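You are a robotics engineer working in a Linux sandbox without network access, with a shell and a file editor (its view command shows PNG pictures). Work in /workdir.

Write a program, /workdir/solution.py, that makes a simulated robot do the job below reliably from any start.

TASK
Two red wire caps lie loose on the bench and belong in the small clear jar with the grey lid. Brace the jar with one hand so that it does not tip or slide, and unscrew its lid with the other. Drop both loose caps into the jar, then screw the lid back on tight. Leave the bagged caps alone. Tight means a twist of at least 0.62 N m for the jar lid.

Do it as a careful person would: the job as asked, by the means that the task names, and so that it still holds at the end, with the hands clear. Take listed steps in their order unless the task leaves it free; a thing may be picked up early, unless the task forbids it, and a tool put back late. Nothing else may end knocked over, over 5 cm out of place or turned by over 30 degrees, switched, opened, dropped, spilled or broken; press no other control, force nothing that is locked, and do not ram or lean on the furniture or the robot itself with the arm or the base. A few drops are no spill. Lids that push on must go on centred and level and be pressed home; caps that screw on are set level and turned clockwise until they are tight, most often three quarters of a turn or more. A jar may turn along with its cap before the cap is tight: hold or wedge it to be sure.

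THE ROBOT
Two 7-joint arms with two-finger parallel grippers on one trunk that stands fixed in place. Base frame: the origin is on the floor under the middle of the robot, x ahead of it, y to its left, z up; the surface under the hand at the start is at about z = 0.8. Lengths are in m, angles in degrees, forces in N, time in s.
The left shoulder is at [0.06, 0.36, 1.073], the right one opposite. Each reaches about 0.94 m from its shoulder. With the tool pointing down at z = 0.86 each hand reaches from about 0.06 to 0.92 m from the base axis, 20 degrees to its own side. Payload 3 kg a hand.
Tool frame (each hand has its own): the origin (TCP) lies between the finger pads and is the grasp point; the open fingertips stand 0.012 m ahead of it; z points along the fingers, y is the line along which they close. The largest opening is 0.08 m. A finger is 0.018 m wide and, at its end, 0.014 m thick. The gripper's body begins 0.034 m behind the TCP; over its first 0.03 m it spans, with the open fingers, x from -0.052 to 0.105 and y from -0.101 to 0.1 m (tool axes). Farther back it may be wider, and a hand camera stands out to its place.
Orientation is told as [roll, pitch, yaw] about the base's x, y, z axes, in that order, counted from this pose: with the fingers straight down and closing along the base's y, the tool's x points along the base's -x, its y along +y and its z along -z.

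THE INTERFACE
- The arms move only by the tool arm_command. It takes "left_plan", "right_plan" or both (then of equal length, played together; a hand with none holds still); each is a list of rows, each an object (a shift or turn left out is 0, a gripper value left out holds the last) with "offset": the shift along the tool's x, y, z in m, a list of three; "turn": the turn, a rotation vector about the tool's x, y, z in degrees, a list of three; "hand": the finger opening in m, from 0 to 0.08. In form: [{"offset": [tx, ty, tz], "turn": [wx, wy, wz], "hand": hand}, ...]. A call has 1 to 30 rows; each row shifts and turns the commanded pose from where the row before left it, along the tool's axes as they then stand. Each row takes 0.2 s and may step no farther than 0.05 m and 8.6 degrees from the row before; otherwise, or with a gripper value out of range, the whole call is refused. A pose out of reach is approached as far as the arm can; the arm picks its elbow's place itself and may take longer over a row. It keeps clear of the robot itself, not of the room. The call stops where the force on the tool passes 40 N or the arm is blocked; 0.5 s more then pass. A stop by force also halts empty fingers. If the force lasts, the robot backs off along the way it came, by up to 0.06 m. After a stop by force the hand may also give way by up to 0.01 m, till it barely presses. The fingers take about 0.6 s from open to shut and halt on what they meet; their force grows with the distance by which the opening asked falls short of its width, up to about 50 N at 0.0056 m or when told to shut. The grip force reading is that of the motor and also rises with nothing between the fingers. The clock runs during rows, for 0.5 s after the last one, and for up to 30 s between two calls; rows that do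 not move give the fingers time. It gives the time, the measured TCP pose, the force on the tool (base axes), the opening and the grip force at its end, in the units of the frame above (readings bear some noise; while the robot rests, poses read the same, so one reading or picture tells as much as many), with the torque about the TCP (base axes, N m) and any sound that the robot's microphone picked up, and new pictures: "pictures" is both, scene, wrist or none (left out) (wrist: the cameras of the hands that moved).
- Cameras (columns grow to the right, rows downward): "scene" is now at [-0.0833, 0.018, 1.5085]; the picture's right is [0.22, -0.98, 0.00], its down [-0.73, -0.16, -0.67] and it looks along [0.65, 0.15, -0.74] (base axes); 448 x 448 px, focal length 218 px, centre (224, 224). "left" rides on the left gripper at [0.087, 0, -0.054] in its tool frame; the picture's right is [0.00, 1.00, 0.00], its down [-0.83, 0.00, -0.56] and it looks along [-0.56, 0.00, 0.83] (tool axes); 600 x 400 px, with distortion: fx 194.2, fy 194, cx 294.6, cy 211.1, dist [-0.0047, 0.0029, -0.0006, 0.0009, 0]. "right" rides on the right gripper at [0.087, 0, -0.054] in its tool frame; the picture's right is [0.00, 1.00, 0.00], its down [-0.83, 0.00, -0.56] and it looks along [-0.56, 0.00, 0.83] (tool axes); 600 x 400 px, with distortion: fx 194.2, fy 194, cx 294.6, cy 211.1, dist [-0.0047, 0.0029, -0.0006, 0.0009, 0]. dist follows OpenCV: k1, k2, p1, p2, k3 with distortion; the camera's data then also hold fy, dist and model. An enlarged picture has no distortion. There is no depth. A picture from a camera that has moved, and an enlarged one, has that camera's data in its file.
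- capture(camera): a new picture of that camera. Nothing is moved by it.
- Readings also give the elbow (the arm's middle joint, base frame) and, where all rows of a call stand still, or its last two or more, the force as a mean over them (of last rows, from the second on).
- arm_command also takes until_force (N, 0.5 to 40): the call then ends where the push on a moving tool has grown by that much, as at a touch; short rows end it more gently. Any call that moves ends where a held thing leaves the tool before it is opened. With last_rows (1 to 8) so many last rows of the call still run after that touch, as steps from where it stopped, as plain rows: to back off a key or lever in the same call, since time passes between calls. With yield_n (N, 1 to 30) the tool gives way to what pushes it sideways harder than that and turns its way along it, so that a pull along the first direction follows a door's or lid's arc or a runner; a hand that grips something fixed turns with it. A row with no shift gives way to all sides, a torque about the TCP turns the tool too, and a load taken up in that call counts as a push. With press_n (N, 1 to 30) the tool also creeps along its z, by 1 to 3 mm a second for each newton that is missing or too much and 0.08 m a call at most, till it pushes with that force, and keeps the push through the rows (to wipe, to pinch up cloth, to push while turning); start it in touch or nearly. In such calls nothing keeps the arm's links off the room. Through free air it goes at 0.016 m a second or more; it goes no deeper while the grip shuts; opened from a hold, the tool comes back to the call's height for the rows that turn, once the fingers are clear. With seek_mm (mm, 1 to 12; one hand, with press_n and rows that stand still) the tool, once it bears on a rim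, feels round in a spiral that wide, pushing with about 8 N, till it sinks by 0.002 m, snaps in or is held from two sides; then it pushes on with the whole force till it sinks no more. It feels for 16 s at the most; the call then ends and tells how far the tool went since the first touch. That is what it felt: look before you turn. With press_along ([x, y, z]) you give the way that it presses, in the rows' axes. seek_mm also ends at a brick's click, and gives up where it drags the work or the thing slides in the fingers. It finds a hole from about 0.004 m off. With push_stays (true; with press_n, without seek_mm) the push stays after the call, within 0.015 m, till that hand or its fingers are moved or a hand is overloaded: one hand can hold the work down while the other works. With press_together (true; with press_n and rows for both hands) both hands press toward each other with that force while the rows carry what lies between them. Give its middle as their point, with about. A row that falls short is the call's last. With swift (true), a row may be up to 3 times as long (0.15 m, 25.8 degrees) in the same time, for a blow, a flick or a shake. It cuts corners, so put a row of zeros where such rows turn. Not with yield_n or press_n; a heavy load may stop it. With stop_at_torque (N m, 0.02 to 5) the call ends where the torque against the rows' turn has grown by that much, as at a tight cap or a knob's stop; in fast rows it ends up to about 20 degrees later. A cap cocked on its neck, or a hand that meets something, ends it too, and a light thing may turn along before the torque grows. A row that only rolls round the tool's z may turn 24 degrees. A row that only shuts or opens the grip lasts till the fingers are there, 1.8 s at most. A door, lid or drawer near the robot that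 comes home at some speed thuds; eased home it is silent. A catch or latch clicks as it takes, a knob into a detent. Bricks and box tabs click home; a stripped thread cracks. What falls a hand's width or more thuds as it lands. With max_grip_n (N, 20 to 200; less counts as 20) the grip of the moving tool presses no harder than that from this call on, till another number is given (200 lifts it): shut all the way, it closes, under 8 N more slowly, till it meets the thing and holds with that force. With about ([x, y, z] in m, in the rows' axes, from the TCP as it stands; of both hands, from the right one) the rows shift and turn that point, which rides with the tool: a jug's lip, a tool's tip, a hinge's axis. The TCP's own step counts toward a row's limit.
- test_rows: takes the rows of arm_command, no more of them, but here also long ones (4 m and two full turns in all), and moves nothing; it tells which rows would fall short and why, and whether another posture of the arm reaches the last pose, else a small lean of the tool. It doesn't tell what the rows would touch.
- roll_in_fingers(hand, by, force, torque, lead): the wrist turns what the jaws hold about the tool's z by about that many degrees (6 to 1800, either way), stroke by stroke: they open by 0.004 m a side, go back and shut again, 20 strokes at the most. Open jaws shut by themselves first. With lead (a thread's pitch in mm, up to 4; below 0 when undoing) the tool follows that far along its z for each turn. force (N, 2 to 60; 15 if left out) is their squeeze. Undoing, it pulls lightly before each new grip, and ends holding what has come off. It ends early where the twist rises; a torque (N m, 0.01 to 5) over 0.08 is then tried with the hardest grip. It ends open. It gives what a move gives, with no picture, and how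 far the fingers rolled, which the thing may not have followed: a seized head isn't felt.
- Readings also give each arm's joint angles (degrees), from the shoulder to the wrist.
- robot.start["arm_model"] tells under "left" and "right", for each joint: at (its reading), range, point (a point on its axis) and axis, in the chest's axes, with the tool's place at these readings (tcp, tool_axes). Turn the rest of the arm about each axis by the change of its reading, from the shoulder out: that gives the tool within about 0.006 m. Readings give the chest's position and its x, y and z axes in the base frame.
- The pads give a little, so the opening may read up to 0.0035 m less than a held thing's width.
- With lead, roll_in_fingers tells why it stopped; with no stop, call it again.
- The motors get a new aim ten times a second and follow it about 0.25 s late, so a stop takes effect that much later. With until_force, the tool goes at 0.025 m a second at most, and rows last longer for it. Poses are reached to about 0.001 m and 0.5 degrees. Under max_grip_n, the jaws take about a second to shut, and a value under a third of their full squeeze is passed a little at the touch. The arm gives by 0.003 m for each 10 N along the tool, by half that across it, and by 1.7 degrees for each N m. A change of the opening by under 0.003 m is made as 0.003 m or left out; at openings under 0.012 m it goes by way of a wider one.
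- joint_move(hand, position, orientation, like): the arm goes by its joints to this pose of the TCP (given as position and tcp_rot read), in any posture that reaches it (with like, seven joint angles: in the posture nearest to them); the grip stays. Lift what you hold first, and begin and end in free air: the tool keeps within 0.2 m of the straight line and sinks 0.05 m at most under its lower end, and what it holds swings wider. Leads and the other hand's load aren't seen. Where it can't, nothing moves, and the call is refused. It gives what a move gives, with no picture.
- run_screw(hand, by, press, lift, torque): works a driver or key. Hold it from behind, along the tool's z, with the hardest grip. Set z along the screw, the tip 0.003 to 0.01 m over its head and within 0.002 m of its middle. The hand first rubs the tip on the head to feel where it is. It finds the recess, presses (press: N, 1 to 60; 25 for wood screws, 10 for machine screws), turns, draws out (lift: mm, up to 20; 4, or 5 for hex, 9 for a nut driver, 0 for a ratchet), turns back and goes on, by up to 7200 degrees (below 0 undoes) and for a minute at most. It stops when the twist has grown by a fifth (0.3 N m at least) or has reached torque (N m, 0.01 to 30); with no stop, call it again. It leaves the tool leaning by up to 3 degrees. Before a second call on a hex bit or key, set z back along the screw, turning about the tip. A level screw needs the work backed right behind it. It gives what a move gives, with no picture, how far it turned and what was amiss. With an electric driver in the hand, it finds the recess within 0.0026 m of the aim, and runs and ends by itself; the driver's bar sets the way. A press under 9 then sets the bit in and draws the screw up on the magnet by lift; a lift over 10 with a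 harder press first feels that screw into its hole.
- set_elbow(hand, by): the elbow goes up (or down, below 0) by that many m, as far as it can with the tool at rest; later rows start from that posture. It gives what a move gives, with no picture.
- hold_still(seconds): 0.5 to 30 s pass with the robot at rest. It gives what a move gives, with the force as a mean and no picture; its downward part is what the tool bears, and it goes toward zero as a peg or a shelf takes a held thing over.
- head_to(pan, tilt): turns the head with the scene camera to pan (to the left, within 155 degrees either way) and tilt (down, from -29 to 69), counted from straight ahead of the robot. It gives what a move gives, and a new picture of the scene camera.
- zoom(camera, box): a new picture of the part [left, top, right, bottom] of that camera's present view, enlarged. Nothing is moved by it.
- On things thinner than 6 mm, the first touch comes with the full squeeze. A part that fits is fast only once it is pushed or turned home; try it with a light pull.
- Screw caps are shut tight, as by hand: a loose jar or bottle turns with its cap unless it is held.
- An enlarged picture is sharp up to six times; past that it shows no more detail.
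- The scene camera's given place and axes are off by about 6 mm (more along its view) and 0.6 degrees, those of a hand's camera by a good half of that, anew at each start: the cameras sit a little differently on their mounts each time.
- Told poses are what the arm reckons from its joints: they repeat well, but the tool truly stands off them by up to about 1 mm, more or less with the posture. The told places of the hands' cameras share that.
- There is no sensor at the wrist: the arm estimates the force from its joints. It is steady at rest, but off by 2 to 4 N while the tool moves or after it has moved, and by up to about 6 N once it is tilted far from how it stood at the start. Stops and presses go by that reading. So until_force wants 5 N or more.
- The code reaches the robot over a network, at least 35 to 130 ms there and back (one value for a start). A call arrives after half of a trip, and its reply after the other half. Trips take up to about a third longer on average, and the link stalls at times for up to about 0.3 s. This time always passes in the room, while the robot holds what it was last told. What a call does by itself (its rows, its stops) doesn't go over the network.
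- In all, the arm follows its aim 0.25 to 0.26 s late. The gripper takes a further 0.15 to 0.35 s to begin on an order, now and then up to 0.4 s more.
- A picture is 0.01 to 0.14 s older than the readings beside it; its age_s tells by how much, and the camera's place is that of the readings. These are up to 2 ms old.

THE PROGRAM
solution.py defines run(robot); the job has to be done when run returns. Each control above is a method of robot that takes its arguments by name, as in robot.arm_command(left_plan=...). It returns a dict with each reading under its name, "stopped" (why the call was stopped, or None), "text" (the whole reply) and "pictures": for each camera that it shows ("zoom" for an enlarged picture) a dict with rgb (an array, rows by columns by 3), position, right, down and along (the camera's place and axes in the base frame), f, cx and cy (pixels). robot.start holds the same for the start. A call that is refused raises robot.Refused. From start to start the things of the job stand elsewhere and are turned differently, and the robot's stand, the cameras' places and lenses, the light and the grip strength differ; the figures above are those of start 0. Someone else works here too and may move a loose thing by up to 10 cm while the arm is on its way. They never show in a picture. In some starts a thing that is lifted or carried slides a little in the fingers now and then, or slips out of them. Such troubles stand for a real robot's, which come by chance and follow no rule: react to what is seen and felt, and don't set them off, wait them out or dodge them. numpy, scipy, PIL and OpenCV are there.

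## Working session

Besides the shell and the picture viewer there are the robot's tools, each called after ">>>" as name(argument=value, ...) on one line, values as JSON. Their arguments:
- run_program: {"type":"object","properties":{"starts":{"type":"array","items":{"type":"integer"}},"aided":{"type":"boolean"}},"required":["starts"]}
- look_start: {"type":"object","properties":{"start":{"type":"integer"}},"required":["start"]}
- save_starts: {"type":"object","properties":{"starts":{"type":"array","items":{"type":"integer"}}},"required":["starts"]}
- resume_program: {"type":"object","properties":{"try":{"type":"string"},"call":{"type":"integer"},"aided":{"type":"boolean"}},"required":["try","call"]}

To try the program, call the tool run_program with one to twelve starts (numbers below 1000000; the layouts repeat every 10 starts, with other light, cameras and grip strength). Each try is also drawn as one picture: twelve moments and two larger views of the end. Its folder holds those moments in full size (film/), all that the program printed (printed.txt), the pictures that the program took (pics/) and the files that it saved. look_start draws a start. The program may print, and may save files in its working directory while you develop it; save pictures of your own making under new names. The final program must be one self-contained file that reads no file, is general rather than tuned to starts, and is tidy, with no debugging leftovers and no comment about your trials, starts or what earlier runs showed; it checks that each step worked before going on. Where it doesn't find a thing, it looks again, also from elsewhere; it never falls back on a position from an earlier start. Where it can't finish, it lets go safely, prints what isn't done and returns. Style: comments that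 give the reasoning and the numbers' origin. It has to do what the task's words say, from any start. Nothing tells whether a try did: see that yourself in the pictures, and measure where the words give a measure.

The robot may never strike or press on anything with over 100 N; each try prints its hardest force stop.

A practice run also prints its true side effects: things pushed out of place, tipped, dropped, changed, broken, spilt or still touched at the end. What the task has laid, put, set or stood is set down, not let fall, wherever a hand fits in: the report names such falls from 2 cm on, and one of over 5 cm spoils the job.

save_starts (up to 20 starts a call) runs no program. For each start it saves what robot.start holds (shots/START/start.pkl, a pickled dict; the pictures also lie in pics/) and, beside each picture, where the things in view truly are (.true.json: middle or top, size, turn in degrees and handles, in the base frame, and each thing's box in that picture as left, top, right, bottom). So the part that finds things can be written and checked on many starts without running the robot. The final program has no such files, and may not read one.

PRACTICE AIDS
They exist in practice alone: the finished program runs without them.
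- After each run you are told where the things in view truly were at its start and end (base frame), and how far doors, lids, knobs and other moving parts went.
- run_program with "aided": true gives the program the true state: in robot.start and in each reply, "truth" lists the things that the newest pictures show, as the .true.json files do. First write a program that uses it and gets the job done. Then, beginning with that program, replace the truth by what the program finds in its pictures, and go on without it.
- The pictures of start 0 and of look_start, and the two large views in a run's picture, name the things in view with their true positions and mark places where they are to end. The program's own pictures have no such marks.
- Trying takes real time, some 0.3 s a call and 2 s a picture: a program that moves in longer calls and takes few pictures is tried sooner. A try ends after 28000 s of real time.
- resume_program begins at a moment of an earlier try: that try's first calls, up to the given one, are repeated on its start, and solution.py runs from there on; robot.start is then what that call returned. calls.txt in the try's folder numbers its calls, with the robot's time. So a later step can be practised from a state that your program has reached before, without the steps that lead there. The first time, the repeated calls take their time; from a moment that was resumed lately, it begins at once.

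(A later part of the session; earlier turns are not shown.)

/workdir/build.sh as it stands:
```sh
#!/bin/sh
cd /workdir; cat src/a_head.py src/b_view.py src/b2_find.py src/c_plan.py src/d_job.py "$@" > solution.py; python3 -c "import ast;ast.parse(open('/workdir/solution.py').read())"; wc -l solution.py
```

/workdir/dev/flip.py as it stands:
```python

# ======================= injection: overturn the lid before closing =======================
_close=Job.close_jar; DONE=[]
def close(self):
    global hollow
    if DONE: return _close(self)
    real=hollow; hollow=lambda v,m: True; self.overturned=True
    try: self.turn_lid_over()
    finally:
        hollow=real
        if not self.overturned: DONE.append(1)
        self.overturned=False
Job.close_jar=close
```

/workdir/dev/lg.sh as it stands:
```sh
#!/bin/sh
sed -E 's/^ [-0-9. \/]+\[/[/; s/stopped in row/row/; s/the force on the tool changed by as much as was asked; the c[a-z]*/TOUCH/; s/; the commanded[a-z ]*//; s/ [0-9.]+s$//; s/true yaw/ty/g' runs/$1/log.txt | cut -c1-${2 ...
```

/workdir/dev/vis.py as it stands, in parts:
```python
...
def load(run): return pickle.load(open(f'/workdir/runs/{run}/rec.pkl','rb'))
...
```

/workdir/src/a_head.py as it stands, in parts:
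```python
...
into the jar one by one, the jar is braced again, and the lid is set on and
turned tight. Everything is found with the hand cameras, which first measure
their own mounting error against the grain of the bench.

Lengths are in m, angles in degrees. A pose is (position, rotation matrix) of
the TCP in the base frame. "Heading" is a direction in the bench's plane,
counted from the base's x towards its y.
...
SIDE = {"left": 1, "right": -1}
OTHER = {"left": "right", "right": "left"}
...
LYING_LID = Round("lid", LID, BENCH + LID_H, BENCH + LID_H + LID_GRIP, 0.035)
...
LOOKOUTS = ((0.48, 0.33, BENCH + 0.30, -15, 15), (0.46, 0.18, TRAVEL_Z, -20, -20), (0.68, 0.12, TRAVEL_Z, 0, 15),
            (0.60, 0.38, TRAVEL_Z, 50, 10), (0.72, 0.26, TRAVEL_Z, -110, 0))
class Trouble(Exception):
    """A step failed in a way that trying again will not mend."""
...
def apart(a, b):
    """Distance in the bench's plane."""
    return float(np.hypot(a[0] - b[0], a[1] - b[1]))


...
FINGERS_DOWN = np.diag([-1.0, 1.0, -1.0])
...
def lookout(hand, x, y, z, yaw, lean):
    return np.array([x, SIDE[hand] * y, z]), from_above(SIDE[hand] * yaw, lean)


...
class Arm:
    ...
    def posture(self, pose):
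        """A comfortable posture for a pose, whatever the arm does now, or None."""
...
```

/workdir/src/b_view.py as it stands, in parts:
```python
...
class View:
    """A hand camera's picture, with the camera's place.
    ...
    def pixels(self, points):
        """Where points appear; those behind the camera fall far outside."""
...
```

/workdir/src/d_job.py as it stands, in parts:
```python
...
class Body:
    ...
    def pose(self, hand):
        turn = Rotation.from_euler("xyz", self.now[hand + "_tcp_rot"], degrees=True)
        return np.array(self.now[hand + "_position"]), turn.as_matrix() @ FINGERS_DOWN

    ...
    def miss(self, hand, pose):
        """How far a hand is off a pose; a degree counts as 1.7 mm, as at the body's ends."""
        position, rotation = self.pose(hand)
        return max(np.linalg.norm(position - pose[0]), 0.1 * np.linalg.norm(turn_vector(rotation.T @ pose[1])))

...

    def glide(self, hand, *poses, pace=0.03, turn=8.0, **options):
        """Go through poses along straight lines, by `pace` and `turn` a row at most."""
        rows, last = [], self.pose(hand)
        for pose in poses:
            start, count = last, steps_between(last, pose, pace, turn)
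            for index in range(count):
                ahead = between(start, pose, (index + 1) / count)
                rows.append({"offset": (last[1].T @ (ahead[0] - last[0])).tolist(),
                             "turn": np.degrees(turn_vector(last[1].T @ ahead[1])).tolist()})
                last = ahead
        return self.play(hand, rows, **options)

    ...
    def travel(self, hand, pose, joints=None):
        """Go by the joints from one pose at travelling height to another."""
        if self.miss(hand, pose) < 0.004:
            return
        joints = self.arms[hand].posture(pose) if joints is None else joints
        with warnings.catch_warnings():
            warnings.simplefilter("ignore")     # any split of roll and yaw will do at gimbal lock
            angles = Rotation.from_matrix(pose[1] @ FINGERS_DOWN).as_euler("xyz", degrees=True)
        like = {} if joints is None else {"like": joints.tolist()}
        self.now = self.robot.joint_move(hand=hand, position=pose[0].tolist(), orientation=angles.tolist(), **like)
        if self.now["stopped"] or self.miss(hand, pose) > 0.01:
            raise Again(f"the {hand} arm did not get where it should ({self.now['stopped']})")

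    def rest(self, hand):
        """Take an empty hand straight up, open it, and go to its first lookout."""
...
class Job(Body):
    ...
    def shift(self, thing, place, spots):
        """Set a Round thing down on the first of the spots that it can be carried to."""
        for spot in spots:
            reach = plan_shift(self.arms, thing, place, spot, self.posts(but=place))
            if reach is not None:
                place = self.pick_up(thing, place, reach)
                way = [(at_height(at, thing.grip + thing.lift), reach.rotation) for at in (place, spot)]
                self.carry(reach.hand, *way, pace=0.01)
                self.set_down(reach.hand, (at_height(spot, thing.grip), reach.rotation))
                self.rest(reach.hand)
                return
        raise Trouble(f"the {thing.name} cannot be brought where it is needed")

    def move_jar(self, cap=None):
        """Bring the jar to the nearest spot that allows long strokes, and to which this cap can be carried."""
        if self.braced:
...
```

```bash
cd /workdir && ls runs | tail -8 && cat runs/025_start160/printed.txt | cut -c1-400 | head -20; sh dev/lg.sh 025_start160 220 | tail -70 | head -50; cat dev/p6.py
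```

```text
024_start53643
024_start64754
024_start75865
024_start86976
024_start97087
025_start160
025_start163
025_start167
Looking again, since the left hand did not get where it should (stopped in row 13 (left hand): the held thing left the tool; the commanded pose is now the measured one).
Looking again, since it found no way there; nothing moved.
Looking again, since it found no way there; nothing moved.
Looking again, since it found no way there; nothing moved.
Looking again, since it found no way there; nothing moved.
Looking again, since it found no way there; nothing moved.
Looking again, since it found no way there; nothing moved.
Looking again, since it found no way there; nothing moved.
Looking again, since it found no way there; nothing moved.
Looking again, since it found no way there; nothing moved.
Looking again, since it found no way there; nothing moved.
Looking again, since it found no way there; nothing moved.
Looking again, since it found no way there; nothing moved.
Looking again, since it found no way there; nothing moved.
Looking again, since it found no way there; nothing moved.
Looking again, since it found no way there; nothing moved.
Looking again, since it found no way there; nothing moved.
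Looking again, since it found no way there; nothing moved.
Looking again, since it found no way there; nothing moved.
Looking again, since it found no way there; nothing moved.
  File "solution.py", line 1120, in turn_lid_over
    place = self.pick_up(LYING_LID, self.lid, reaches[0])
  File "solution.py", line 1053, in pick_up
    self.travel(hand, (at_height(place, TRAVEL_Z), rotation), joints)
    ~~~~~~~~~~~^^^^^^^^^^^^^^^^^^^^^^^^^^^^^^^^^^^^^^^^^^^^^^^^^^^^^^
  File "solution.py", line 881, in travel
    self.now = self.robot.joint_move(hand=hand, position=pose[0].tolist(), orientation=angles.tolist(), **like)
               ~~~~~~~~~~~~~~~~~~~~~^^^^^^^^^^^^^^^^^^^^^^^^^^^^^^^^^^^^^^^^^^^^^^^^^^^^^^^^^^^^^^^^^^^^^^^^^^^
           ~~~~~~~~~~~~^^
Refused: it found no way there; nothing moved

[ 300.6] == recover
[ 304.1] == survey
[ 304.1] #74 find_jar [ 0.6616 -0.1619] err [-1.4 -0.9] ty 79.0 tilt 0
[ 304.1] #74 find_lid [ 0.5208 -0.2396] sc [0.94 0.98] err [ 0.8 -0.6] ty 25.0 tilt 0
[ 304.1] #74 find_caps []
[ 304.1] == turn_lid_over
[ 304.1] #74 plan_shift [ 0.5208 -0.2396]->[ 0.5208 -0.2396] left z [ 0.  0. -1.] yaw -45
[ 304.1] #74 plan_shift [ 0.5208 -0.2396]->[ 0.5208 -0.2396] right z [ 0.  0. -1.] yaw 15
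[ 304.1] !! turn_lid_over Refused('it found no way there; nothing moved') Traceback (most recent call last):
  File "solution.py", line 1555, in g
    try: return f(self,*a,**k)
                ~^^^^^^^^^^^^^
  File "solution.py", line 1120, in turn_lid_over
    place = self.pick_up(LYING_LID, self.lid, reaches[0])
  File "solution.py", line 1053, in pick_up
    self.travel(hand, (at_height(place, TRAVEL_Z), rotation), joints)
    ~~~~~~~~~~~^^^^^^^^^^^^^^^^^^^^^^^^^^^^^^^^^^^^^^^^^^^^^^^^^^^^^^
  File "solution.py", line 881, in travel
    self.now = self.robot.joint_move(hand=hand, position=pose[0].tolist(), orientation=angles.tolist(), **like)
               ~~~~~~~~~~~~~~~~~~~~~^^^^^^^^^^^^^^^^^^^^^^^^^^^^^^^^^^^^^^^^^^^^^^^^^^^^^^^^^^^^^^^^^^^^^^^^^^^
           ~~~~~~~~~~~~^^
Refused: it found no way there; nothing moved

[ 304.1] == recover
[ 307.6] == survey
[ 307.6] #76 find_jar [ 0.6615 -0.1619] err [-1.5 -0.9] ty 79.0 tilt 0
[ 307.6] #76 find_lid [ 0.5208 -0.2396] sc [0.94 0.98] err [ 0.8 -0.6] ty 25.0 tilt 0
[ 307.6] #76 find_caps []
[ 307.6] == turn_lid_over
[ 307.6] #76 plan_shift [ 0.5208 -0.2396]->[ 0.5208 -0.2396] left z [ 0.  0. -1.] yaw -45
[ 307.6] #76 plan_shift [ 0.5208 -0.2396]->[ 0.5208 -0.2396] right z [ 0.  0. -1.] yaw 15
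src=open('/workdir/dev/p3.py').read()
exec(src[:src.index('def one(')].replace("raise Trouble(thing.name+' shift')","if thing is LYING_LID and FALLBACK: return s.move_jar()\n        raise Trouble(thing.name+' shift')"))
FALLBACK=int(sys.argv[1]); FLIP=int(sys.argv[2])
def bare(views,spot): return True
JARS=[(.663,-.162),(.763,-.117),(.76,.08),(.53,-.042),(.465,.017),(.557,-.05),(.56,-.21),(.76,.103),(.698,.015),(.551,-.059)]
def one(seed):
    g=np.random.default_rng(seed); r=R(); r.start=pickle.load(open(f'/workdir/shots/{seed%10}/start.pkl','rb')); j=Sim(r); j.log=[]
    j.jar=np.array([*JARS[seed%10],0]); j.open_jar(); home=j.lid
    while True:
        j.lid=j.jar+g.random()*(home-j.jar)+np.r_[g.normal(0,.07,2),0]
        if apart(j.lid,j.jar)>.075 and in_work(j.lid): break
    at=j.lid.round(2); j.overturned=FLIP; d=round(apart(at,j.jar),3)
    try:
        for _ in range(10):
            if j.overturned:
                posts=j.posts(but=j.lid)
                if plan_turnover(j.arms,j.lid,posts) is None:
                    j.shift(LYING_LID,j.lid,(s for s in j.spots_near(j.lid) if plan_turnover(j.arms,s,posts)))
                else: j.log.append('flip'); j.overturned=False
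            else: j.close_jar()
            if j.tight: return 'ok '+' '.join(j.log)
    except Trouble as e: print(seed%10,at,d,e,j.log); return 'fail'
    print(seed%10,at,d,'loop'); return 'loop'
import collections
with Pool(2) as p: print(collections.Counter(p.map(one,range(150),1)))
```

View /workdir/start0/pics/000_scene.png

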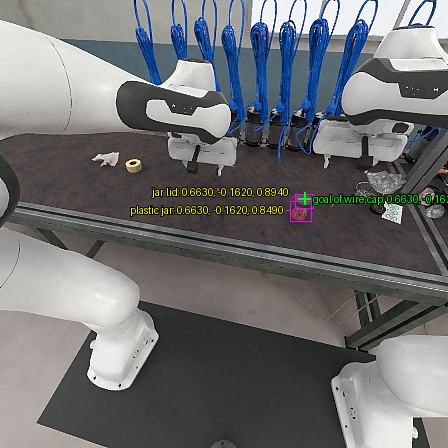

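```bash
cd /workdir && ls runs/025_start160 runs/025_start160/film | head -40; python3 - <<'E'
import json
t=json.load(open('/workdir/shots/0/pics/000_scene.true.json')) if __import__('os').path.exists('/workdir/shots/0/pics/000_scene.true.json') else None
print(json.dumps(t)[:3000])
E
ls shots/0 shots/0/pics
```

```text
runs/025_start160:
calls.txt
film
film.png
log.txt
pics
printed.txt
rec.pkl
solution.py

runs/025_start160/film:
00_0s.png
01_19s.png
02_46s.png
03_65s.png
04_82s.png
05_102s.png
06_130s.png
07_153s.png
08_184s.png
09_222s.png
10_276s.png
11_311s.png
{"time_s": 0.0, "things": [{"name": "plastic jar", "centre": [0.663, -0.162, 0.849], "size": [0.072, 0.072, 0.098], "yaw": 78.0, "tilt": 0, "foot_top_z": [0.8, 0.898], "box": [290, 201, 311, 221]}, {"name": "wire cap", "centre": [0.544, 0.478, 0.811], "size": [0.011, 0.011, 0.022], "yaw": -49.0, "tilt": 0, "foot_top_z": [0.8, 0.822]}, {"name": "wire cap", "centre": [0.747, 0.234, 0.811], "size": [0.011, 0.011, 0.022], "yaw": 141.0, "tilt": 0, "foot_top_z": [0.8, 0.822]}, {"name": "jar lid", "centre": [0.663, -0.162, 0.894], "size": [0.072, 0.072, 0.014], "yaw": 78.0, "tilt": 0, "foot_top_z": [0.887, 0.901], "box": [295, 194, 313, 208]}]}
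shots/0:
pics
start.pkl

shots/0/pics:
000_left.json
000_left.png
000_left.true.json
000_right.json
000_right.png
000_right.true.json
000_scene.json
000_scene.png
000_scene.true.json
```

```bash
cd /workdir && python3 - <<'E'
from PIL import Image
a=[Image.open(p).convert('RGB') for p in ('start0/pics/000_left.png','start0/pics/000_right.png')]
b=Image.open('runs/025_start160/film/11_311s.png').convert('RGB'); print(b.size)
b=b.resize((1200,int(b.size[1]*1200/b.size[0])))
o=Image.new('RGB',(1200,400+b.size[1])); o.paste(a[0],(0,0)); o.paste(a[1],(600,0)); o.paste(b,(0,400)); o.save('dev/o.png')
E
```

```text
(640, 400)
```

View /workdir/dev/o.png

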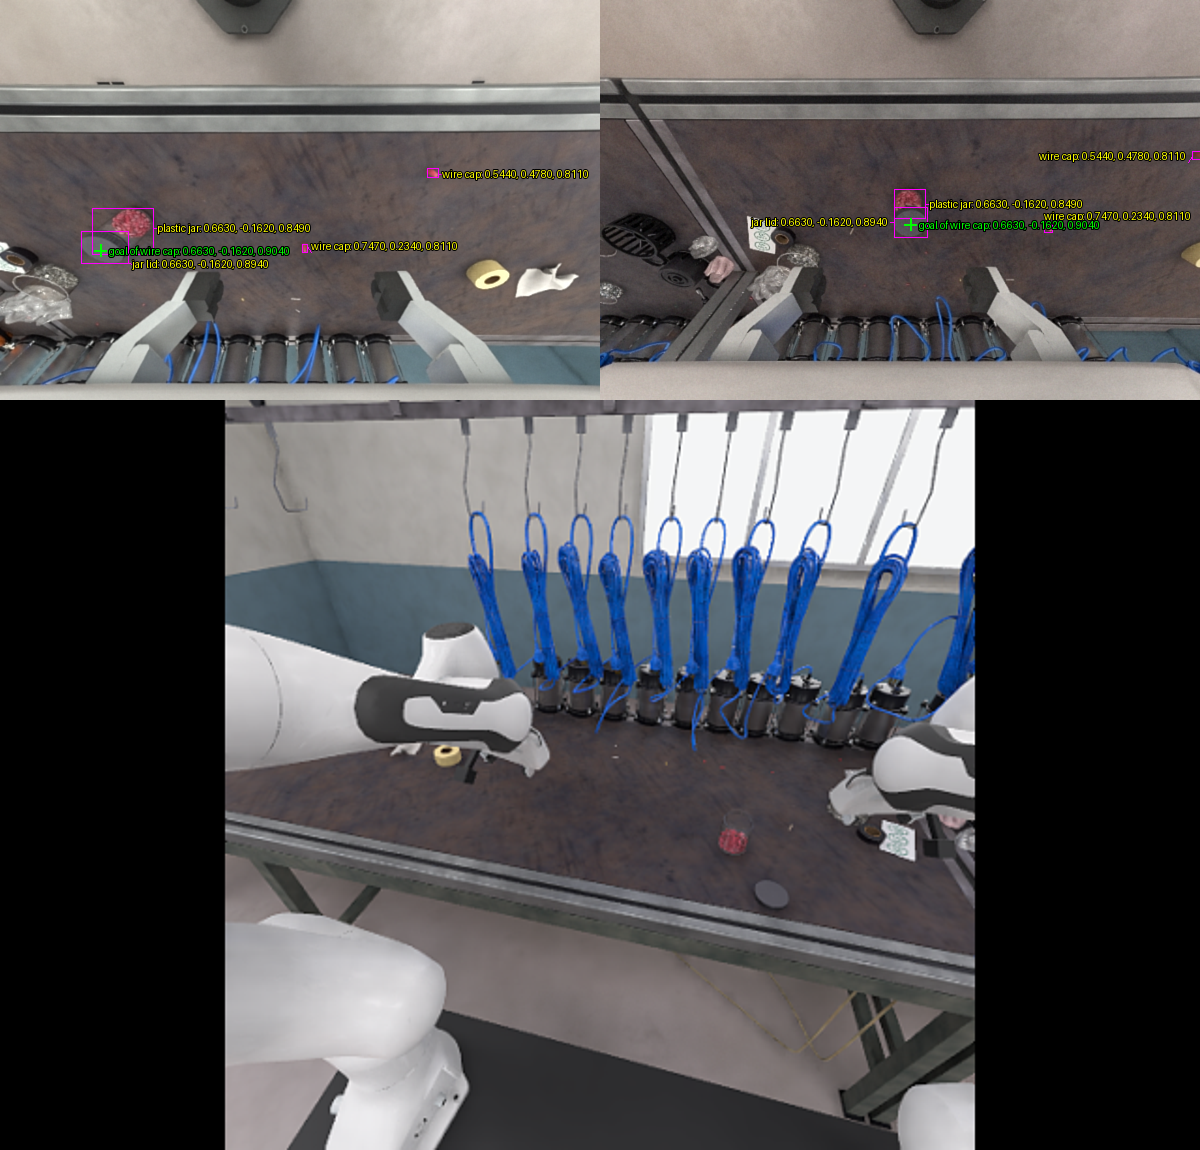

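```bash
cd /workdir && python3 - <<'E'
p='src/d_job.py'; s=open(p).read()
s=s.replace('''    def glide(self, hand, *poses, pace=0.03, turn=8.0, **options):
        """Go through poses along straight lines, by `pace` and `turn` a row at most."""
        rows, last = [], self.pose(hand)
''','''    def make_room(self, hand, *poses):
        """Send the other hand out to its side if it rests within 0.3 of these poses; each is 0.2 wide."""
        other = OTHER[hand]
        position, rotation = resting = lookout(other, *LOOKOUTS[0])
        if self.miss(other, resting) < 0.02 and any(apart(pose[0], position) < 0.3 for pose in poses):
            self.glide(other, (position + (-0.05, 0.24 * SIDE[other], 0.03), rotation), pace=0.05)

    def glide(self, hand, *poses, pace=0.03, turn=8.0, **options):
        """Go through poses along straight lines, by `pace` and `turn` a row at most."""
        self.make_room(hand, *poses)
        rows, last = [], self.pose(hand)
''')
s=s.replace('''            return
        joints = self.arms[hand].posture(pose) if joints is None else joints
''','''            return
        self.make_room(hand, pose)
        joints = self.arms[hand].posture(pose) if joints is None else joints
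''')
s=s.replace('''                self.rest(reach.hand)
                return
        raise Trouble(f"the {thing.name} cannot be brought where it is needed")
''','''                self.rest(reach.hand)
                return
        if thing is not LYING_LID:
            raise Trouble("the jar cannot be brought where it is needed")
        self.move_jar()     # it stands in the lid's way
''')
open(p,'w').write(s)
p='src/a_head.py'; s=open(p).read()
s=s.replace('''turned tight. Everything is found with the hand cameras, which first measure
their own mounting error against the grain of the bench.
''','''turned tight. Everything is found with the hand cameras, which first measure
their own mounting error against the grain of the bench. After each step, and
after any setback, they look again and the next step is chosen by what they
show: a cap that has slipped is fetched anew, a lid on its back is turned over.
''')
open(p,'w').write(s)
E
./build.sh dev/hook.py dev/flip.py; sed -n 1,14p solution.py
```

```text
1592 solution.py
"""Put two loose wire caps into the clear jar and screw its lid back on.

One hand grips the jar from the side while the other unscrews the lid from
above, in short strokes, and lays it on the bench. The caps are then carried
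into the jar one by one, the jar is braced again, and the lid is set on and
turned tight. Everything is found with the hand cameras, which first measure
their own mounting error against the grain of the bench. After each step, and
after any setback, they look again and the next step is chosen by what they
show: a cap that has slipped is fetched anew, a lid on its back is turned over.

Lengths are in m, angles in degrees. A pose is (position, rotation matrix) of
the TCP in the base frame. "Heading" is a direction in the bench's plane,
counted from the base's x towards its y.
"""
```

>>> run_program(starts=[160,161,162,164,165,166,168,169], aided=true)

```text
start 160: the program ran to its end; ended at 585 s after 390 calls; force stops 0; side effects: none; picture: runs/026_start160/film.png
truly, at the start (base frame, m): plastic jar middle [0.663, -0.162, 0.849], turned 78.0 degrees; wire cap middle [0.544, 0.478, 0.811], turned -49.0 degrees; wire cap middle [0.747, 0.234, 0.811], turned 141.0 degrees; jar lid middle [0.663, -0.162, 0.894], turned 78.0 degrees; cord hank middle [1.018, -0.233, 1.274], turned 90.0 degrees; cord hank middle [1.015, -0.401, 1.269], turned 90.0 degrees; cord hank middle [1.005, -0.108, 1.28], turned 90.0 degrees
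truly, at the end (base frame, m): plastic jar middle [0.663, -0.162, 0.849], turned 79.0 degrees; wire cap middle [0.672, -0.158, 0.833], turned -102.0 degrees; wire cap middle [0.643, -0.16, 0.833], turned 61.0 degrees; jar lid middle [0.663, -0.162, 0.895], turned 156.0 degrees
Looking again, since the left hand did not get where it should (stopped in row 8 (left hand): the held thing left the tool; the commanded pose is now the measured one).
Looking again, since the lid lies the other way up.
Looking again, since the lid is not where it was.
Looking again, since it found no way there; nothing moved.
Both caps are in the jar, and its lid is tight.
t 584.5 cpu 30

start 161: the program ran to its end; ended at 1035 s after 558 calls; force stops 0; side effects: none; picture: runs/026_start161/film.png
truly, at the start (base frame, m): plastic jar middle [0.763, -0.117, 0.849], turned -156.0 degrees; wire cap middle [0.679, 0.259, 0.811], turned 62.0 degrees; wire cap middle [0.75, 0.31, 0.811], turned 164.0 degrees; jar lid middle [0.763, -0.117, 0.894], turned -156.0 degrees; cord hank middle [1.018, -0.333, 1.274], turned 90.0 degrees; cord hank middle [1.005, -0.208, 1.28], turned 90.0 degrees
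truly, at the end (base frame, m): plastic jar middle [0.763, -0.117, 0.849], turned -156.0 degrees; wire cap middle [0.762, -0.107, 0.835], turned 46.0 degrees; wire cap middle [0.756, -0.122, 0.832], turned 82.0 degrees; jar lid middle [0.601, -0.2, 0.807], turned 109.0 degrees
Looking again, since it found no way there; nothing moved.
Looking again, since it found no way there; nothing moved.
Looking again, since it found no way there; nothing moved.
Looking again, since it found no way there; nothing moved.
Looking again, since it found no way there; nothing moved.
Looking again, since it found no way there; nothing moved.
Looking again, since it found no way there; nothing moved.
Looking again, since it found no way there; nothing moved.
Looking again, since it found no way there; nothing moved.
Looking again, since it found no way there; nothing moved.
Looking again, since it found no way there; nothing moved.
Looking again, since it found no way there; nothing moved.
Looking again, since it found no way there; nothing moved.
Looking again, since it found no way there; nothing moved.
Looking again, since it found no way there; nothing moved.
Looking again, since it found no way there; nothing moved.
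Giving up, since there were too many setbacks.
Not done: the lid is not screwed on tight.
t 1035.4 cpu 50

start 162: the program ran to its end; ended at 581 s after 398 calls; force stops 0; side effects: none; picture: runs/026_start162/film.png
truly, at the start (base frame, m): plastic jar middle [0.857, -0.044, 0.849], turned -34.0 degrees; wire cap middle [0.641, 0.358, 0.811], turned 179.0 degrees; wire cap middle [0.719, -0.038, 0.811], turned 44.0 degrees; cord hank middle [1.004, 0.165, 1.267], turned 90.0 degrees; cord hank middle [1.01, 0.273, 1.276], turned 90.0 degrees; cord hank middle [1.005, 0.055, 1.273], turned 90.0 degrees; cord hank middle [1.013, 0.397, 1.264], turned 90.0 degrees; jar lid middle [0.857, -0.044, 0.894], turned -34.0 degrees
truly, at the end (base frame, m): plastic jar middle [0.854, -0.045, 0.849], turned -35.0 degrees
Looking again, since the lid lies the other way up.
Looking again, since the left arm did not get where it should (stopped (left hand): the held thing left the tool; the commanded pose is now the measured one).
Looking again, since the right hand did not get where it should (stopped in row 8 (right hand): the held thing left the tool; the commanded pose is now the measured one).
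Both caps are in the jar, and its lid is tight.
t 581.2 cpu 31

start 164: the program ran to its end; ended at 447 s after 315 calls; force stops 0; side effects: none; picture: runs/026_start164/film.png
truly, at the start (base frame, m): plastic jar middle [0.465, 0.017, 0.849], turned 93.0 degrees; wire cap middle [0.627, 0.116, 0.811], turned 7.0 degrees; wire cap middle [0.719, 0.089, 0.811], turned 100.0 degrees; jar lid middle [0.465, 0.017, 0.894], turned 93.0 degrees; cord hank middle [0.955, -0.159, 1.28], turned 90.0 degrees; cord hank middle [0.954, -0.051, 1.27], turned 90.0 degrees; cord hank middle [0.967, -0.284, 1.274], turned 90.0 degrees
truly, at the end (base frame, m): plastic jar middle [0.464, 0.014, 0.849], turned 99.0 degrees; wire cap middle [0.454, 0.01, 0.835], turned -43.0 degrees; wire cap middle [0.483, 0.017, 0.836], turned 101.0 degrees; jar lid middle [0.464, 0.014, 0.895], turned 168.0 degrees
Looking again, since the lid lies the other way up.
Looking again, since the lid is not where it was.
Both caps are in the jar, and its lid is tight.
t 446.4 cpu 24

start 165: the program ran to its end; ended at 452 s after 320 calls; force stops 0; side effects: none; picture: runs/026_start165/film.png
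truly, at the start (base frame, m): plastic jar middle [0.557, -0.05, 0.849], turned 88.0 degrees; wire cap middle [0.638, 0.232, 0.811], turned -162.0 degrees; wire cap middle [0.826, 0.193, 0.811], turned -27.0 degrees; cord hank middle [0.955, -0.208, 1.28], turned 90.0 degrees; cord hank middle [0.968, -0.333, 1.274], turned 90.0 degrees; cord hank middle [0.954, -0.101, 1.27], turned 90.0 degrees; jar lid middle [0.557, -0.05, 0.894], turned 88.0 degrees; cord hank middle [0.955, 0.005, 1.273], turned 90.0 degrees; cord hank middle [0.965, -0.501, 1.269], turned 90.0 degrees; cord hank middle [0.96, 0.223, 1.276], turned 90.0 degrees; cord hank middle [0.963, 0.347, 1.264], turned 90.0 degrees; cord hank middle [0.954, 0.115, 1.267], turned 90.0 degrees
truly, at the end (base frame, m): plastic jar middle [0.559, -0.053, 0.849], turned 89.0 degrees; wire cap middle [0.564, -0.037, 0.832], turned 146.0 degrees; wire cap middle [0.572, -0.062, 0.834], turned 170.0 degrees; jar lid middle [0.559, -0.053, 0.895], turned 164.0 degrees
Looking again, since the lid lies the other way up.
Looking again, since the right hand did not get where it should (stopped in row 11 (right hand): the held thing left the tool; the commanded pose is now the measured one).
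Both caps are in the jar, and its lid is tight.
t 452.2 cpu 22

start 166: the program ran to its end; ended at 524 s after 363 calls; force stops 0; side effects: none; picture: runs/026_start166/film.png
truly, at the start (base frame, m): plastic jar middle [0.56, -0.21, 0.849], turned -13.0 degrees; wire cap middle [0.779, 0.171, 0.811], turned 76.0 degrees; wire cap middle [0.793, -0.019, 0.811], turned -47.0 degrees; jar lid middle [0.56, -0.21, 0.894], turned -13.0 degrees; cord hank middle [1.004, 0.165, 1.267], turned 90.0 degrees; cord hank middle [1.01, 0.273, 1.276], turned 90.0 degrees; cord hank middle [1.005, 0.055, 1.273], turned 90.0 degrees; cord hank middle [1.013, 0.396, 1.264], turned 90.0 degrees; cord hank middle [1.004, -0.051, 1.27], turned 90.0 degrees
truly, at the end (base frame, m): plastic jar middle [0.56, -0.21, 0.849], turned -14.0 degrees; wire cap middle [0.566, -0.19, 0.833], turned -45.0 degrees; wire cap middle [0.563, -0.208, 0.832], turned -162.0 degrees; jar lid middle [0.56, -0.21, 0.895], turned 67.0 degrees
Looking again, since the cap is not where it was.
Looking again, since the lid lies the other way up.
Looking again, since the lid is not where it was.
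Looking again, since the lid is not where it was.
Looking again, since the lid is not where it was.
Looking again, since the lid is not where it was.
Both caps are in the jar, and its lid is tight.
t 524.4 cpu 34

start 168: the program ran to its end; ended at 593 s after 413 calls; force stops 0; side effects: none; picture: runs/026_start168/film.png
truly, at the start (base frame, m): plastic jar middle [0.698, 0.015, 0.849], turned -95.0 degrees; wire cap middle [0.49, 0.134, 0.811], turned -115.0 degrees; wire cap middle [0.654, 0.378, 0.811], turned 61.0 degrees; jar lid middle [0.698, 0.015, 0.894], turned -95.0 degrees; cord hank middle [1.005, -0.208, 1.28], turned 90.0 degrees; cord hank middle [1.004, -0.101, 1.27], turned 90.0 degrees; cord hank middle [1.018, -0.333, 1.274], turned 90.0 degrees; cord hank middle [1.005, 0.005, 1.273], turned 90.0 degrees
truly, at the end (base frame, m): plastic jar middle [0.694, 0.013, 0.849], turned -97.0 degrees; wire cap middle [0.693, 0.001, 0.83], turned -4.0 degrees; wire cap middle [0.714, 0.023, 0.832], turned -169.0 degrees; jar lid middle [0.694, 0.013, 0.895], turned -26.0 degrees
Looking again, since the left hand did not get where it should (stopped in row 6 (left hand): the held thing left the tool; the commanded pose is now the measured one).
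Looking again, since the cap is not where it was.
Looking again, since the lid lies the other way up.
Both caps are in the jar, and its lid is tight.
t 593.2 cpu 33

start 169: the program ran to its end; ended at 478 s after 320 calls; force stops 0; side effects: none; picture: runs/026_start169/film.png
truly, at the start (base frame, m): plastic jar middle [0.551, -0.059, 0.849], turned 10.0 degrees; wire cap middle [0.777, 0.163, 0.811], turned -53.0 degrees; wire cap middle [0.563, 0.063, 0.811], turned 58.0 degrees; jar lid middle [0.551, -0.059, 0.894], turned 10.0 degrees
truly, at the end (base frame, m): plastic jar middle [0.552, -0.059, 0.849], turned 10.0 degrees; wire cap middle [0.54, -0.054, 0.836], turned -79.0 degrees; wire cap middle [0.564, -0.05, 0.832], turned 155.0 degrees; jar lid middle [0.552, -0.059, 0.895], turned 66.0 degrees
Looking again, since the lid is not where it was.
Looking again, since the lid lies the other way up.
Both caps are in the jar, and its lid is tight.
t 477.7 cpu 25
```

```bash
cd /workdir && sh dev/lg.sh 026_start161 170 | grep -v '^  *[~^]*$' | awk '/== turn_lid_over/{f=1} f' | grep -v 'File "/opt\|return \|raise Ref' | head -110
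```

```text
[ 189.6] == turn_lid_over
[ 189.6] #32 plan_shift [ 0.7937 -0.275 ]->[ 0.7937 -0.275 ] None
[ 189.6] #32 plan_shift [ 0.7937 -0.275 ]->[ 0.7937 -0.275 ] right z [ 0.  0. -1.] yaw -0
[ 189.6] == shift
[ 189.6] #32 plan_shift [ 0.68 -0.24]->[ 0.68 -0.24] None
[ 189.6] #32 plan_shift [ 0.68 -0.24]->[ 0.68 -0.24] right z [ 0.  0. -1.] yaw 15
[ 189.6] #32 plan_shift [ 0.64 -0.24]->[ 0.64 -0.24] None
[ 189.6] #32 plan_shift [ 0.64 -0.24]->[ 0.64 -0.24] right z [ 0.  0. -1.] yaw 15
[ 189.6] #32 plan_shift [ 0.64 -0.2 ]->[ 0.64 -0.2 ] None
[ 189.6] #32 plan_shift [ 0.64 -0.2 ]->[ 0.64 -0.2 ] right z [ 0.  0. -1.] yaw 15
[ 189.6] #32 plan_shift [ 0.6  -0.24]->[ 0.6  -0.24] None
[ 189.6] #32 plan_shift [ 0.6  -0.24]->[ 0.6  -0.24] right z [ 0.  0. -1.] yaw 15
[ 189.6] #32 plan_shift [ 0.6 -0.2]->[ 0.6 -0.2] left z [ 0.  0. -1.] yaw -45
[ 189.6] #32 plan_shift [ 0.6 -0.2]->[ 0.6 -0.2] right z [ 0.  0. -1.] yaw 15
[ 189.6] #32 plan_shift [ 0.7937 -0.275 ]->[ 0.6 -0.2] right z [ 0.  0. -1.] yaw 30
[ 197.1] #33 find_round pick_up lid (array([ 0.7927, -0.2755]), np.float64(0.4)) sc 0.97 err [-0.3 -0.5] ty 119.0 tilt 0
[ 198.2] #34 find_round pick_up lid (array([ 0.7929, -0.2754]), np.float64(0.5)) sc 0.96 err [-0.1 -0.4] ty 119.0 tilt 0
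[ 203.2]    grip pick_up right  [ 0.7928 -0.2752  0.8167] 0.0714 F [0.8, 0.0, 0.1]  
[ 213.9]    glide set_down right row 20 (right hand): the force on the tool changed by as much as was asked; the [ 0.6008 -0.1997  0.8165] 0.0714 F [0.8, 0.2, 0.6]  
[ 215.1]    release set_down right  [ 0.6008 -0.1997  0.8165] 0.08 F [0.9, 0.5, 0.8]  
[ 219.0] == survey
[ 219.0] #36 find_jar [ 0.7632 -0.1172] err [ 0.2 -0.2] ty -156.0 tilt 0
[ 219.0] #36 find_lid [ 0.6018 -0.2003] sc [0.94 0.97] err [ 0.8 -1.3] ty 119.0 tilt 0
[ 219.0] #36 find_caps []
[ 219.0] == turn_lid_over
[ 219.0] #36 plan_shift [ 0.6018 -0.2003]->[ 0.6018 -0.2003] left z [ 0.  0. -1.] yaw -45
[ 219.0] #36 plan_shift [ 0.6018 -0.2003]->[ 0.6018 -0.2003] right z [ 0.  0. -1.] yaw 15
[ 227.4] #37 find_round pick_up lid (array([ 0.6008, -0.1995]), np.float64(0.3)) sc 0.97 err [-0.2 -0.5] ty 119.0 tilt 0
[ 228.5] #38 find_round pick_up lid (array([ 0.6011, -0.1992]), np.float64(0.1)) sc 0.95 err [ 0.1 -0.2] ty 119.0 tilt 0
[ 232.8]    grip pick_up left  [ 0.6006 -0.1997  0.816 ] 0.071 F [-0.7, 0.5, 1.1]  
[ 235.6] !! turn_lid_over Refused('it found no way there; nothing moved') Traceback (most recent call last):
  File "solution.py", line 1568, in g
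  File "solution.py", line 1138, in turn_lid_over
    self.travel("left", GIVING)
  File "solution.py", line 892, in travel
    self.now = self.robot.joint_move(hand=hand, position=pose[0].tolist(), orientation=angles.tolist(), **like)
Refused: it found no way there; nothing moved

[ 235.6] == recover
[ 262.8] == survey
[ 262.8] #40 find_jar [ 0.7639 -0.1178] err [ 0.9 -0.8] ty -156.0 tilt 0
[ 262.8] #40 find_lid [ 0.6017 -0.1991] sc [0.94 0.97] err [-0.3 -0.1] ty 115.0 tilt 0
[ 262.8] #40 find_caps []
[ 262.8] == turn_lid_over
[ 262.8] #40 plan_shift [ 0.6017 -0.1991]->[ 0.6017 -0.1991] left z [ 0.  0. -1.] yaw -45
[ 262.8] #40 plan_shift [ 0.6017 -0.1991]->[ 0.6017 -0.1991] right z [ 0.  0. -1.] yaw 15
[ 271.0] #41 find_round pick_up lid (array([ 0.6008, -0.1987]), np.float64(0.3)) sc 0.96 err [-1.2  0.3] ty 115.0 tilt 0
[ 272.0] #42 find_round pick_up lid (array([ 0.6008, -0.199 ]), np.float64(0.2)) sc 0.96 err [-1.2 -0. ] ty 115.0 tilt 0
[ 276.2]    grip pick_up left  [ 0.6002 -0.199   0.8167] 0.0707 F [-0.6, 0.0, 0.5]  
[ 278.9] !! turn_lid_over Refused('it found no way there; nothing moved') Traceback (most recent call last):
  File "solution.py", line 1568, in g
  File "solution.py", line 1138, in turn_lid_over
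    self.travel("left", GIVING)
  File "solution.py", line 892, in travel
    self.now = self.robot.joint_move(hand=hand, position=pose[0].tolist(), orientation=angles.tolist(), **like)
Refused: it found no way there; nothing moved

[ 278.9] == recover
[ 306.4] == survey
[ 306.4] #44 find_jar [ 0.7634 -0.1174] err [ 0.4 -0.4] ty -156.0 tilt 0
[ 306.4] #44 find_lid [ 0.6051 -0.1995] sc [0.94 0.97] err [ 0.1 -0.5] ty 117.0 tilt 0
[ 306.4] #44 find_caps []
[ 306.4] == turn_lid_over
[ 306.4] #44 plan_shift [ 0.6051 -0.1995]->[ 0.6051 -0.1995] left z [ 0.  0. -1.] yaw -45
[ 306.4] #44 plan_shift [ 0.6051 -0.1995]->[ 0.6051 -0.1995] right z [ 0.  0. -1.] yaw 15
[ 315.7] #45 find_round pick_up lid (array([ 0.6041, -0.1992]), np.float64(0.3)) sc 0.97 err [-0.9 -0.2] ty 117.0 tilt 0
[ 316.8] #46 find_round pick_up lid (array([ 0.6043, -0.1991]), np.float64(0.0)) sc 0.96 err [-0.7 -0.1] ty 117.0 tilt 0
[ 321.2]    grip pick_up left  [ 0.6043 -0.1987  0.8162] 0.071 F [-1.3, -0.1, 1.1]  
[ 324.1] !! turn_lid_over Refused('it found no way there; nothing moved') Traceback (most recent call last):
  File "solution.py", line 1568, in g
  File "solution.py", line 1138, in turn_lid_over
    self.travel("left", GIVING)
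  File "solution.py", line 892, in travel
    self.now = self.robot.joint_move(hand=hand, position=pose[0].tolist(), orientation=angles.tolist(), **like)
Refused: it found no way there; nothing moved

[ 324.1] == recover
[ 352.1] == survey
[ 352.1] #48 find_jar [ 0.7627 -0.1166] err [-0.3  0.4] ty -156.0 tilt 0
[ 352.1] #48 find_lid [ 0.6049 -0.2004] sc [0.94 0.97] err [-0.1 -0.4] ty 117.0 tilt 0
[ 352.1] #48 find_caps []
[ 352.1] == turn_lid_over
[ 352.1] #48 plan_shift [ 0.6049 -0.2004]->[ 0.6049 -0.2004] left z [ 0.  0. -1.] yaw -45
[ 352.1] #48 plan_shift [ 0.6049 -0.2004]->[ 0.6049 -0.2004] right z [ 0.  0. -1.] yaw 15
[ 360.6] #49 find_round pick_up lid (array([ 0.6043, -0.1997]), np.float64(0.1)) sc 0.96 err [-0.7  0.3] ty 117.0 tilt 0
[ 361.7] #50 find_round pick_up lid (array([ 0.6046, -0.1998]), np.float64(0.1)) sc 0.96 err [-0.4  0.2] ty 117.0 tilt 0
[ 366.0]    grip pick_up left  [ 0.6052 -0.2     0.816 ] 0.071 F [-0.5, 1.0, 0.7]  
[ 368.7] !! turn_lid_over Refused('it found no way there; nothing moved') Traceback (most recent call last):
  File "solution.py", line 1568, in g
  File "solution.py", line 1138, in turn_lid_over
    self.travel("left", GIVING)
  File "solution.py", line 892, in travel
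    self.now = self.robot.joint_move(hand=hand, position=pose[0].tolist(), orientation=angles.tolist(), **like)
Refused: it found no way there; nothing moved

[ 368.7] == recover
[ 396.1] == survey
[ 396.1] #52 find_jar [ 0.7633 -0.1168] err [0.3 0.2] ty -156.0 tilt 0
[ 396.1] #52 find_lid [ 0.6055 -0.2001] sc [0.94 0.97] err [ 0.5 -0.1] ty 117.0 tilt 0
[ 396.1] #52 find_caps []
[ 396.1] == turn_lid_over
[ 396.1] #52 plan_shift [ 0.6055 -0.2001]->[ 0.6055 -0.2001] left z [ 0.  0. -1.] yaw -45
[ 396.1] #52 plan_shift [ 0.6055 -0.2001]->[ 0.6055 -0.2001] right z [ 0.  0. -1.] yaw 15
[ 404.5] #53 find_round pick_up lid (array([ 0.6046, -0.1999]), np.float64(0.1)) sc 0.97 err [-0.4  0.1] ty 117.0 tilt 0
[ 405.5] #54 find_round pick_up lid (array([ 0.6045, -0.2   ]), np.float64(-0.1)) sc 0.96 err [-0.5 -0. ] ty 117.0 tilt 0
[ 410.0]    grip pick_up left  [ 0.6046 -0.1998  0.8157] 0.071 F [-0.8, 0.7, 1.4]  
[ 412.8] !! turn_lid_over Refused('it found no way there; nothing moved') Traceback (most recent call last):
  File "solution.py", line 1568, in g
  File "solution.py", line 1138, in turn_lid_over
    self.travel("left", GIVING)
```

```bash
cd /workdir && for s in 160 164 166 169; do echo == $s; sh dev/lg.sh 026_start$s 170 | grep -B4 -A1 'lid is not where it was\|Refused(' | grep -v 'plan_' | head -40; done
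```

```text
== 160
[ 356.0] == turn_lid_over
[ 364.4] #56 find_round pick_up lid None sc 0.99 
[ 364.4] !! turn_lid_over Again('the lid is not where it was')
[ 364.4] == recover
--
[ 381.7] #59 hollow True 0.6
[ 382.8] #60 find_round pick_up lid (array([ 0.5181, -0.2452]), np.float64(-5.1)) sc 0.99 err [ 3.1 -4.2] ty -155.0 tilt 180
[ 382.8] #60 hollow True 0.55
[ 387.9]    grip pick_up left  [ 0.5179 -0.2452  0.817 ] 0.0711 F [1.2, -0.9, 1.5]  
[ 390.7] !! turn_lid_over Refused('it found no way there; nothing moved') Traceback (most recent call last):
  File "solution.py", line 1568, in g
--
           ~~~~~~~~~~~~^^
Refused: it found no way there; nothing moved
== 164
[ 273.6] == turn_lid_over
[ 282.8] #48 find_round pick_up lid None sc 0.99 
[ 282.8] !! turn_lid_over Again('the lid is not where it was')
[ 282.8] == recover
== 166
[ 299.1] == turn_lid_over
[ 307.6] #52 find_round pick_up lid None sc 0.97 
[ 307.6] !! turn_lid_over Again('the lid is not where it was')
[ 307.6] == recover
--
[ 315.8] == turn_lid_over
[ 324.1] #55 find_round pick_up lid None sc 0.97 
[ 324.1] !! turn_lid_over Again('the lid is not where it was')
[ 324.1] == recover
--
[ 332.2] == turn_lid_over
[ 340.3] #58 find_round pick_up lid None sc 0.98 
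[ 340.3] !! turn_lid_over Again('the lid is not where it was')
[ 340.3] == recover
--
[ 349.1] == turn_lid_over
[ 356.6] #61 find_round pick_up lid None sc 0.98 
[ 356.6] !! turn_lid_over Again('the lid is not where it was')
[ 356.6] == recover
== 169
[ 260.0] #38 find_round pick_up lid None sc 0.45 
[ 260.0] !! shift Again('the lid is not where it was')
[ 260.0] !! close_jar Again('the lid is not where it was')
[ 260.0] == recover
```

```bash
cd /workdir && cat > dev/v40.py <<'E'
import sys,pickle,numpy as np,cv2
from PIL import Image
exec(''.join(open(f'/workdir/src/{n}.py').read() for n in ('a_head','b_view','b2_find')))
def views(run):
    for i,r in enumerate(pickle.load(open(f'/workdir/runs/{run}/rec.pkl','rb'))):
        h=r['hand']; rd=r['read']
        pose=np.array(rd[h+'_position']),Rotation.from_euler('xyz',rd[h+'_tcp_rot'],degrees=True).as_matrix()@FINGERS_DOWN
        yield i,r,View(r['pic'],pose,r['mount'])
if __name__=='__main__':
    tiles=[]
    for run in ('026_start166','026_start160','026_start164','026_start168'):
        n=0
        for i,r,v in views(run):
            L=[t for t in r['truth'] if t['name']=='jar lid']
            if r['tag'].startswith('locate<pick_up') and L and L[0]['tilt']>150 and n<3:
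                n+=1
                c=v.pixels(np.array(L[0]['centre'])); x,y=int(c[0]),int(c[1])
                im=np.pad(v.rgb,((100,100),(100,100),(0,0)))[y+30:y+170,x+30:x+170]
                tiles.append(cv2.resize(np.clip(im*1.8,0,255).astype(np.uint8),(350,350),interpolation=cv2.INTER_CUBIC)); print(run,i,r['tag'],L[0]['centre'],v.position.round(3))
    while len(tiles)%4: tiles.append(0*tiles[0])
    Image.fromarray(np.vstack([np.hstack(tiles[k:k+4]) for k in range(0,len(tiles),4)])).save('/workdir/dev/o.png')
E
python3 dev/v40.py
```

```text
026_start166 48 locate<pick_up [0.571, -0.058, 0.807] [0.575 0.041 0.909]
026_start166 52 locate<pick_up [0.571, -0.058, 0.807] [ 0.509 -0.005  0.95 ]
026_start166 55 locate<pick_up [0.571, -0.058, 0.807] [ 0.508 -0.006  0.95 ]
026_start160 52 locate<pick_up [0.515, -0.241, 0.807] [ 0.531 -0.335  0.907]
026_start160 56 locate<pick_up [0.515, -0.241, 0.807] [ 0.474 -0.171  0.946]
026_start160 59 locate<pick_up [0.515, -0.241, 0.807] [ 0.474 -0.171  0.946]
026_start164 44 locate<pick_up [0.514, -0.135, 0.807] [ 0.493 -0.238  0.906]
026_start164 48 locate<pick_up [0.514, -0.135, 0.807] [ 0.449 -0.076  0.953]
026_start164 51 locate<pick_up [0.514, -0.135, 0.807] [ 0.451 -0.074  0.954]
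026_start168 68 locate<pick_up [0.598, 0.197, 0.807] [0.597 0.296 0.909]
026_start168 72 locate<pick_up [0.598, 0.197, 0.807] [0.512 0.222 0.951]
026_start168 73 locate<pick_up [0.598, 0.197, 0.807] [0.516 0.22  0.91 ]
```

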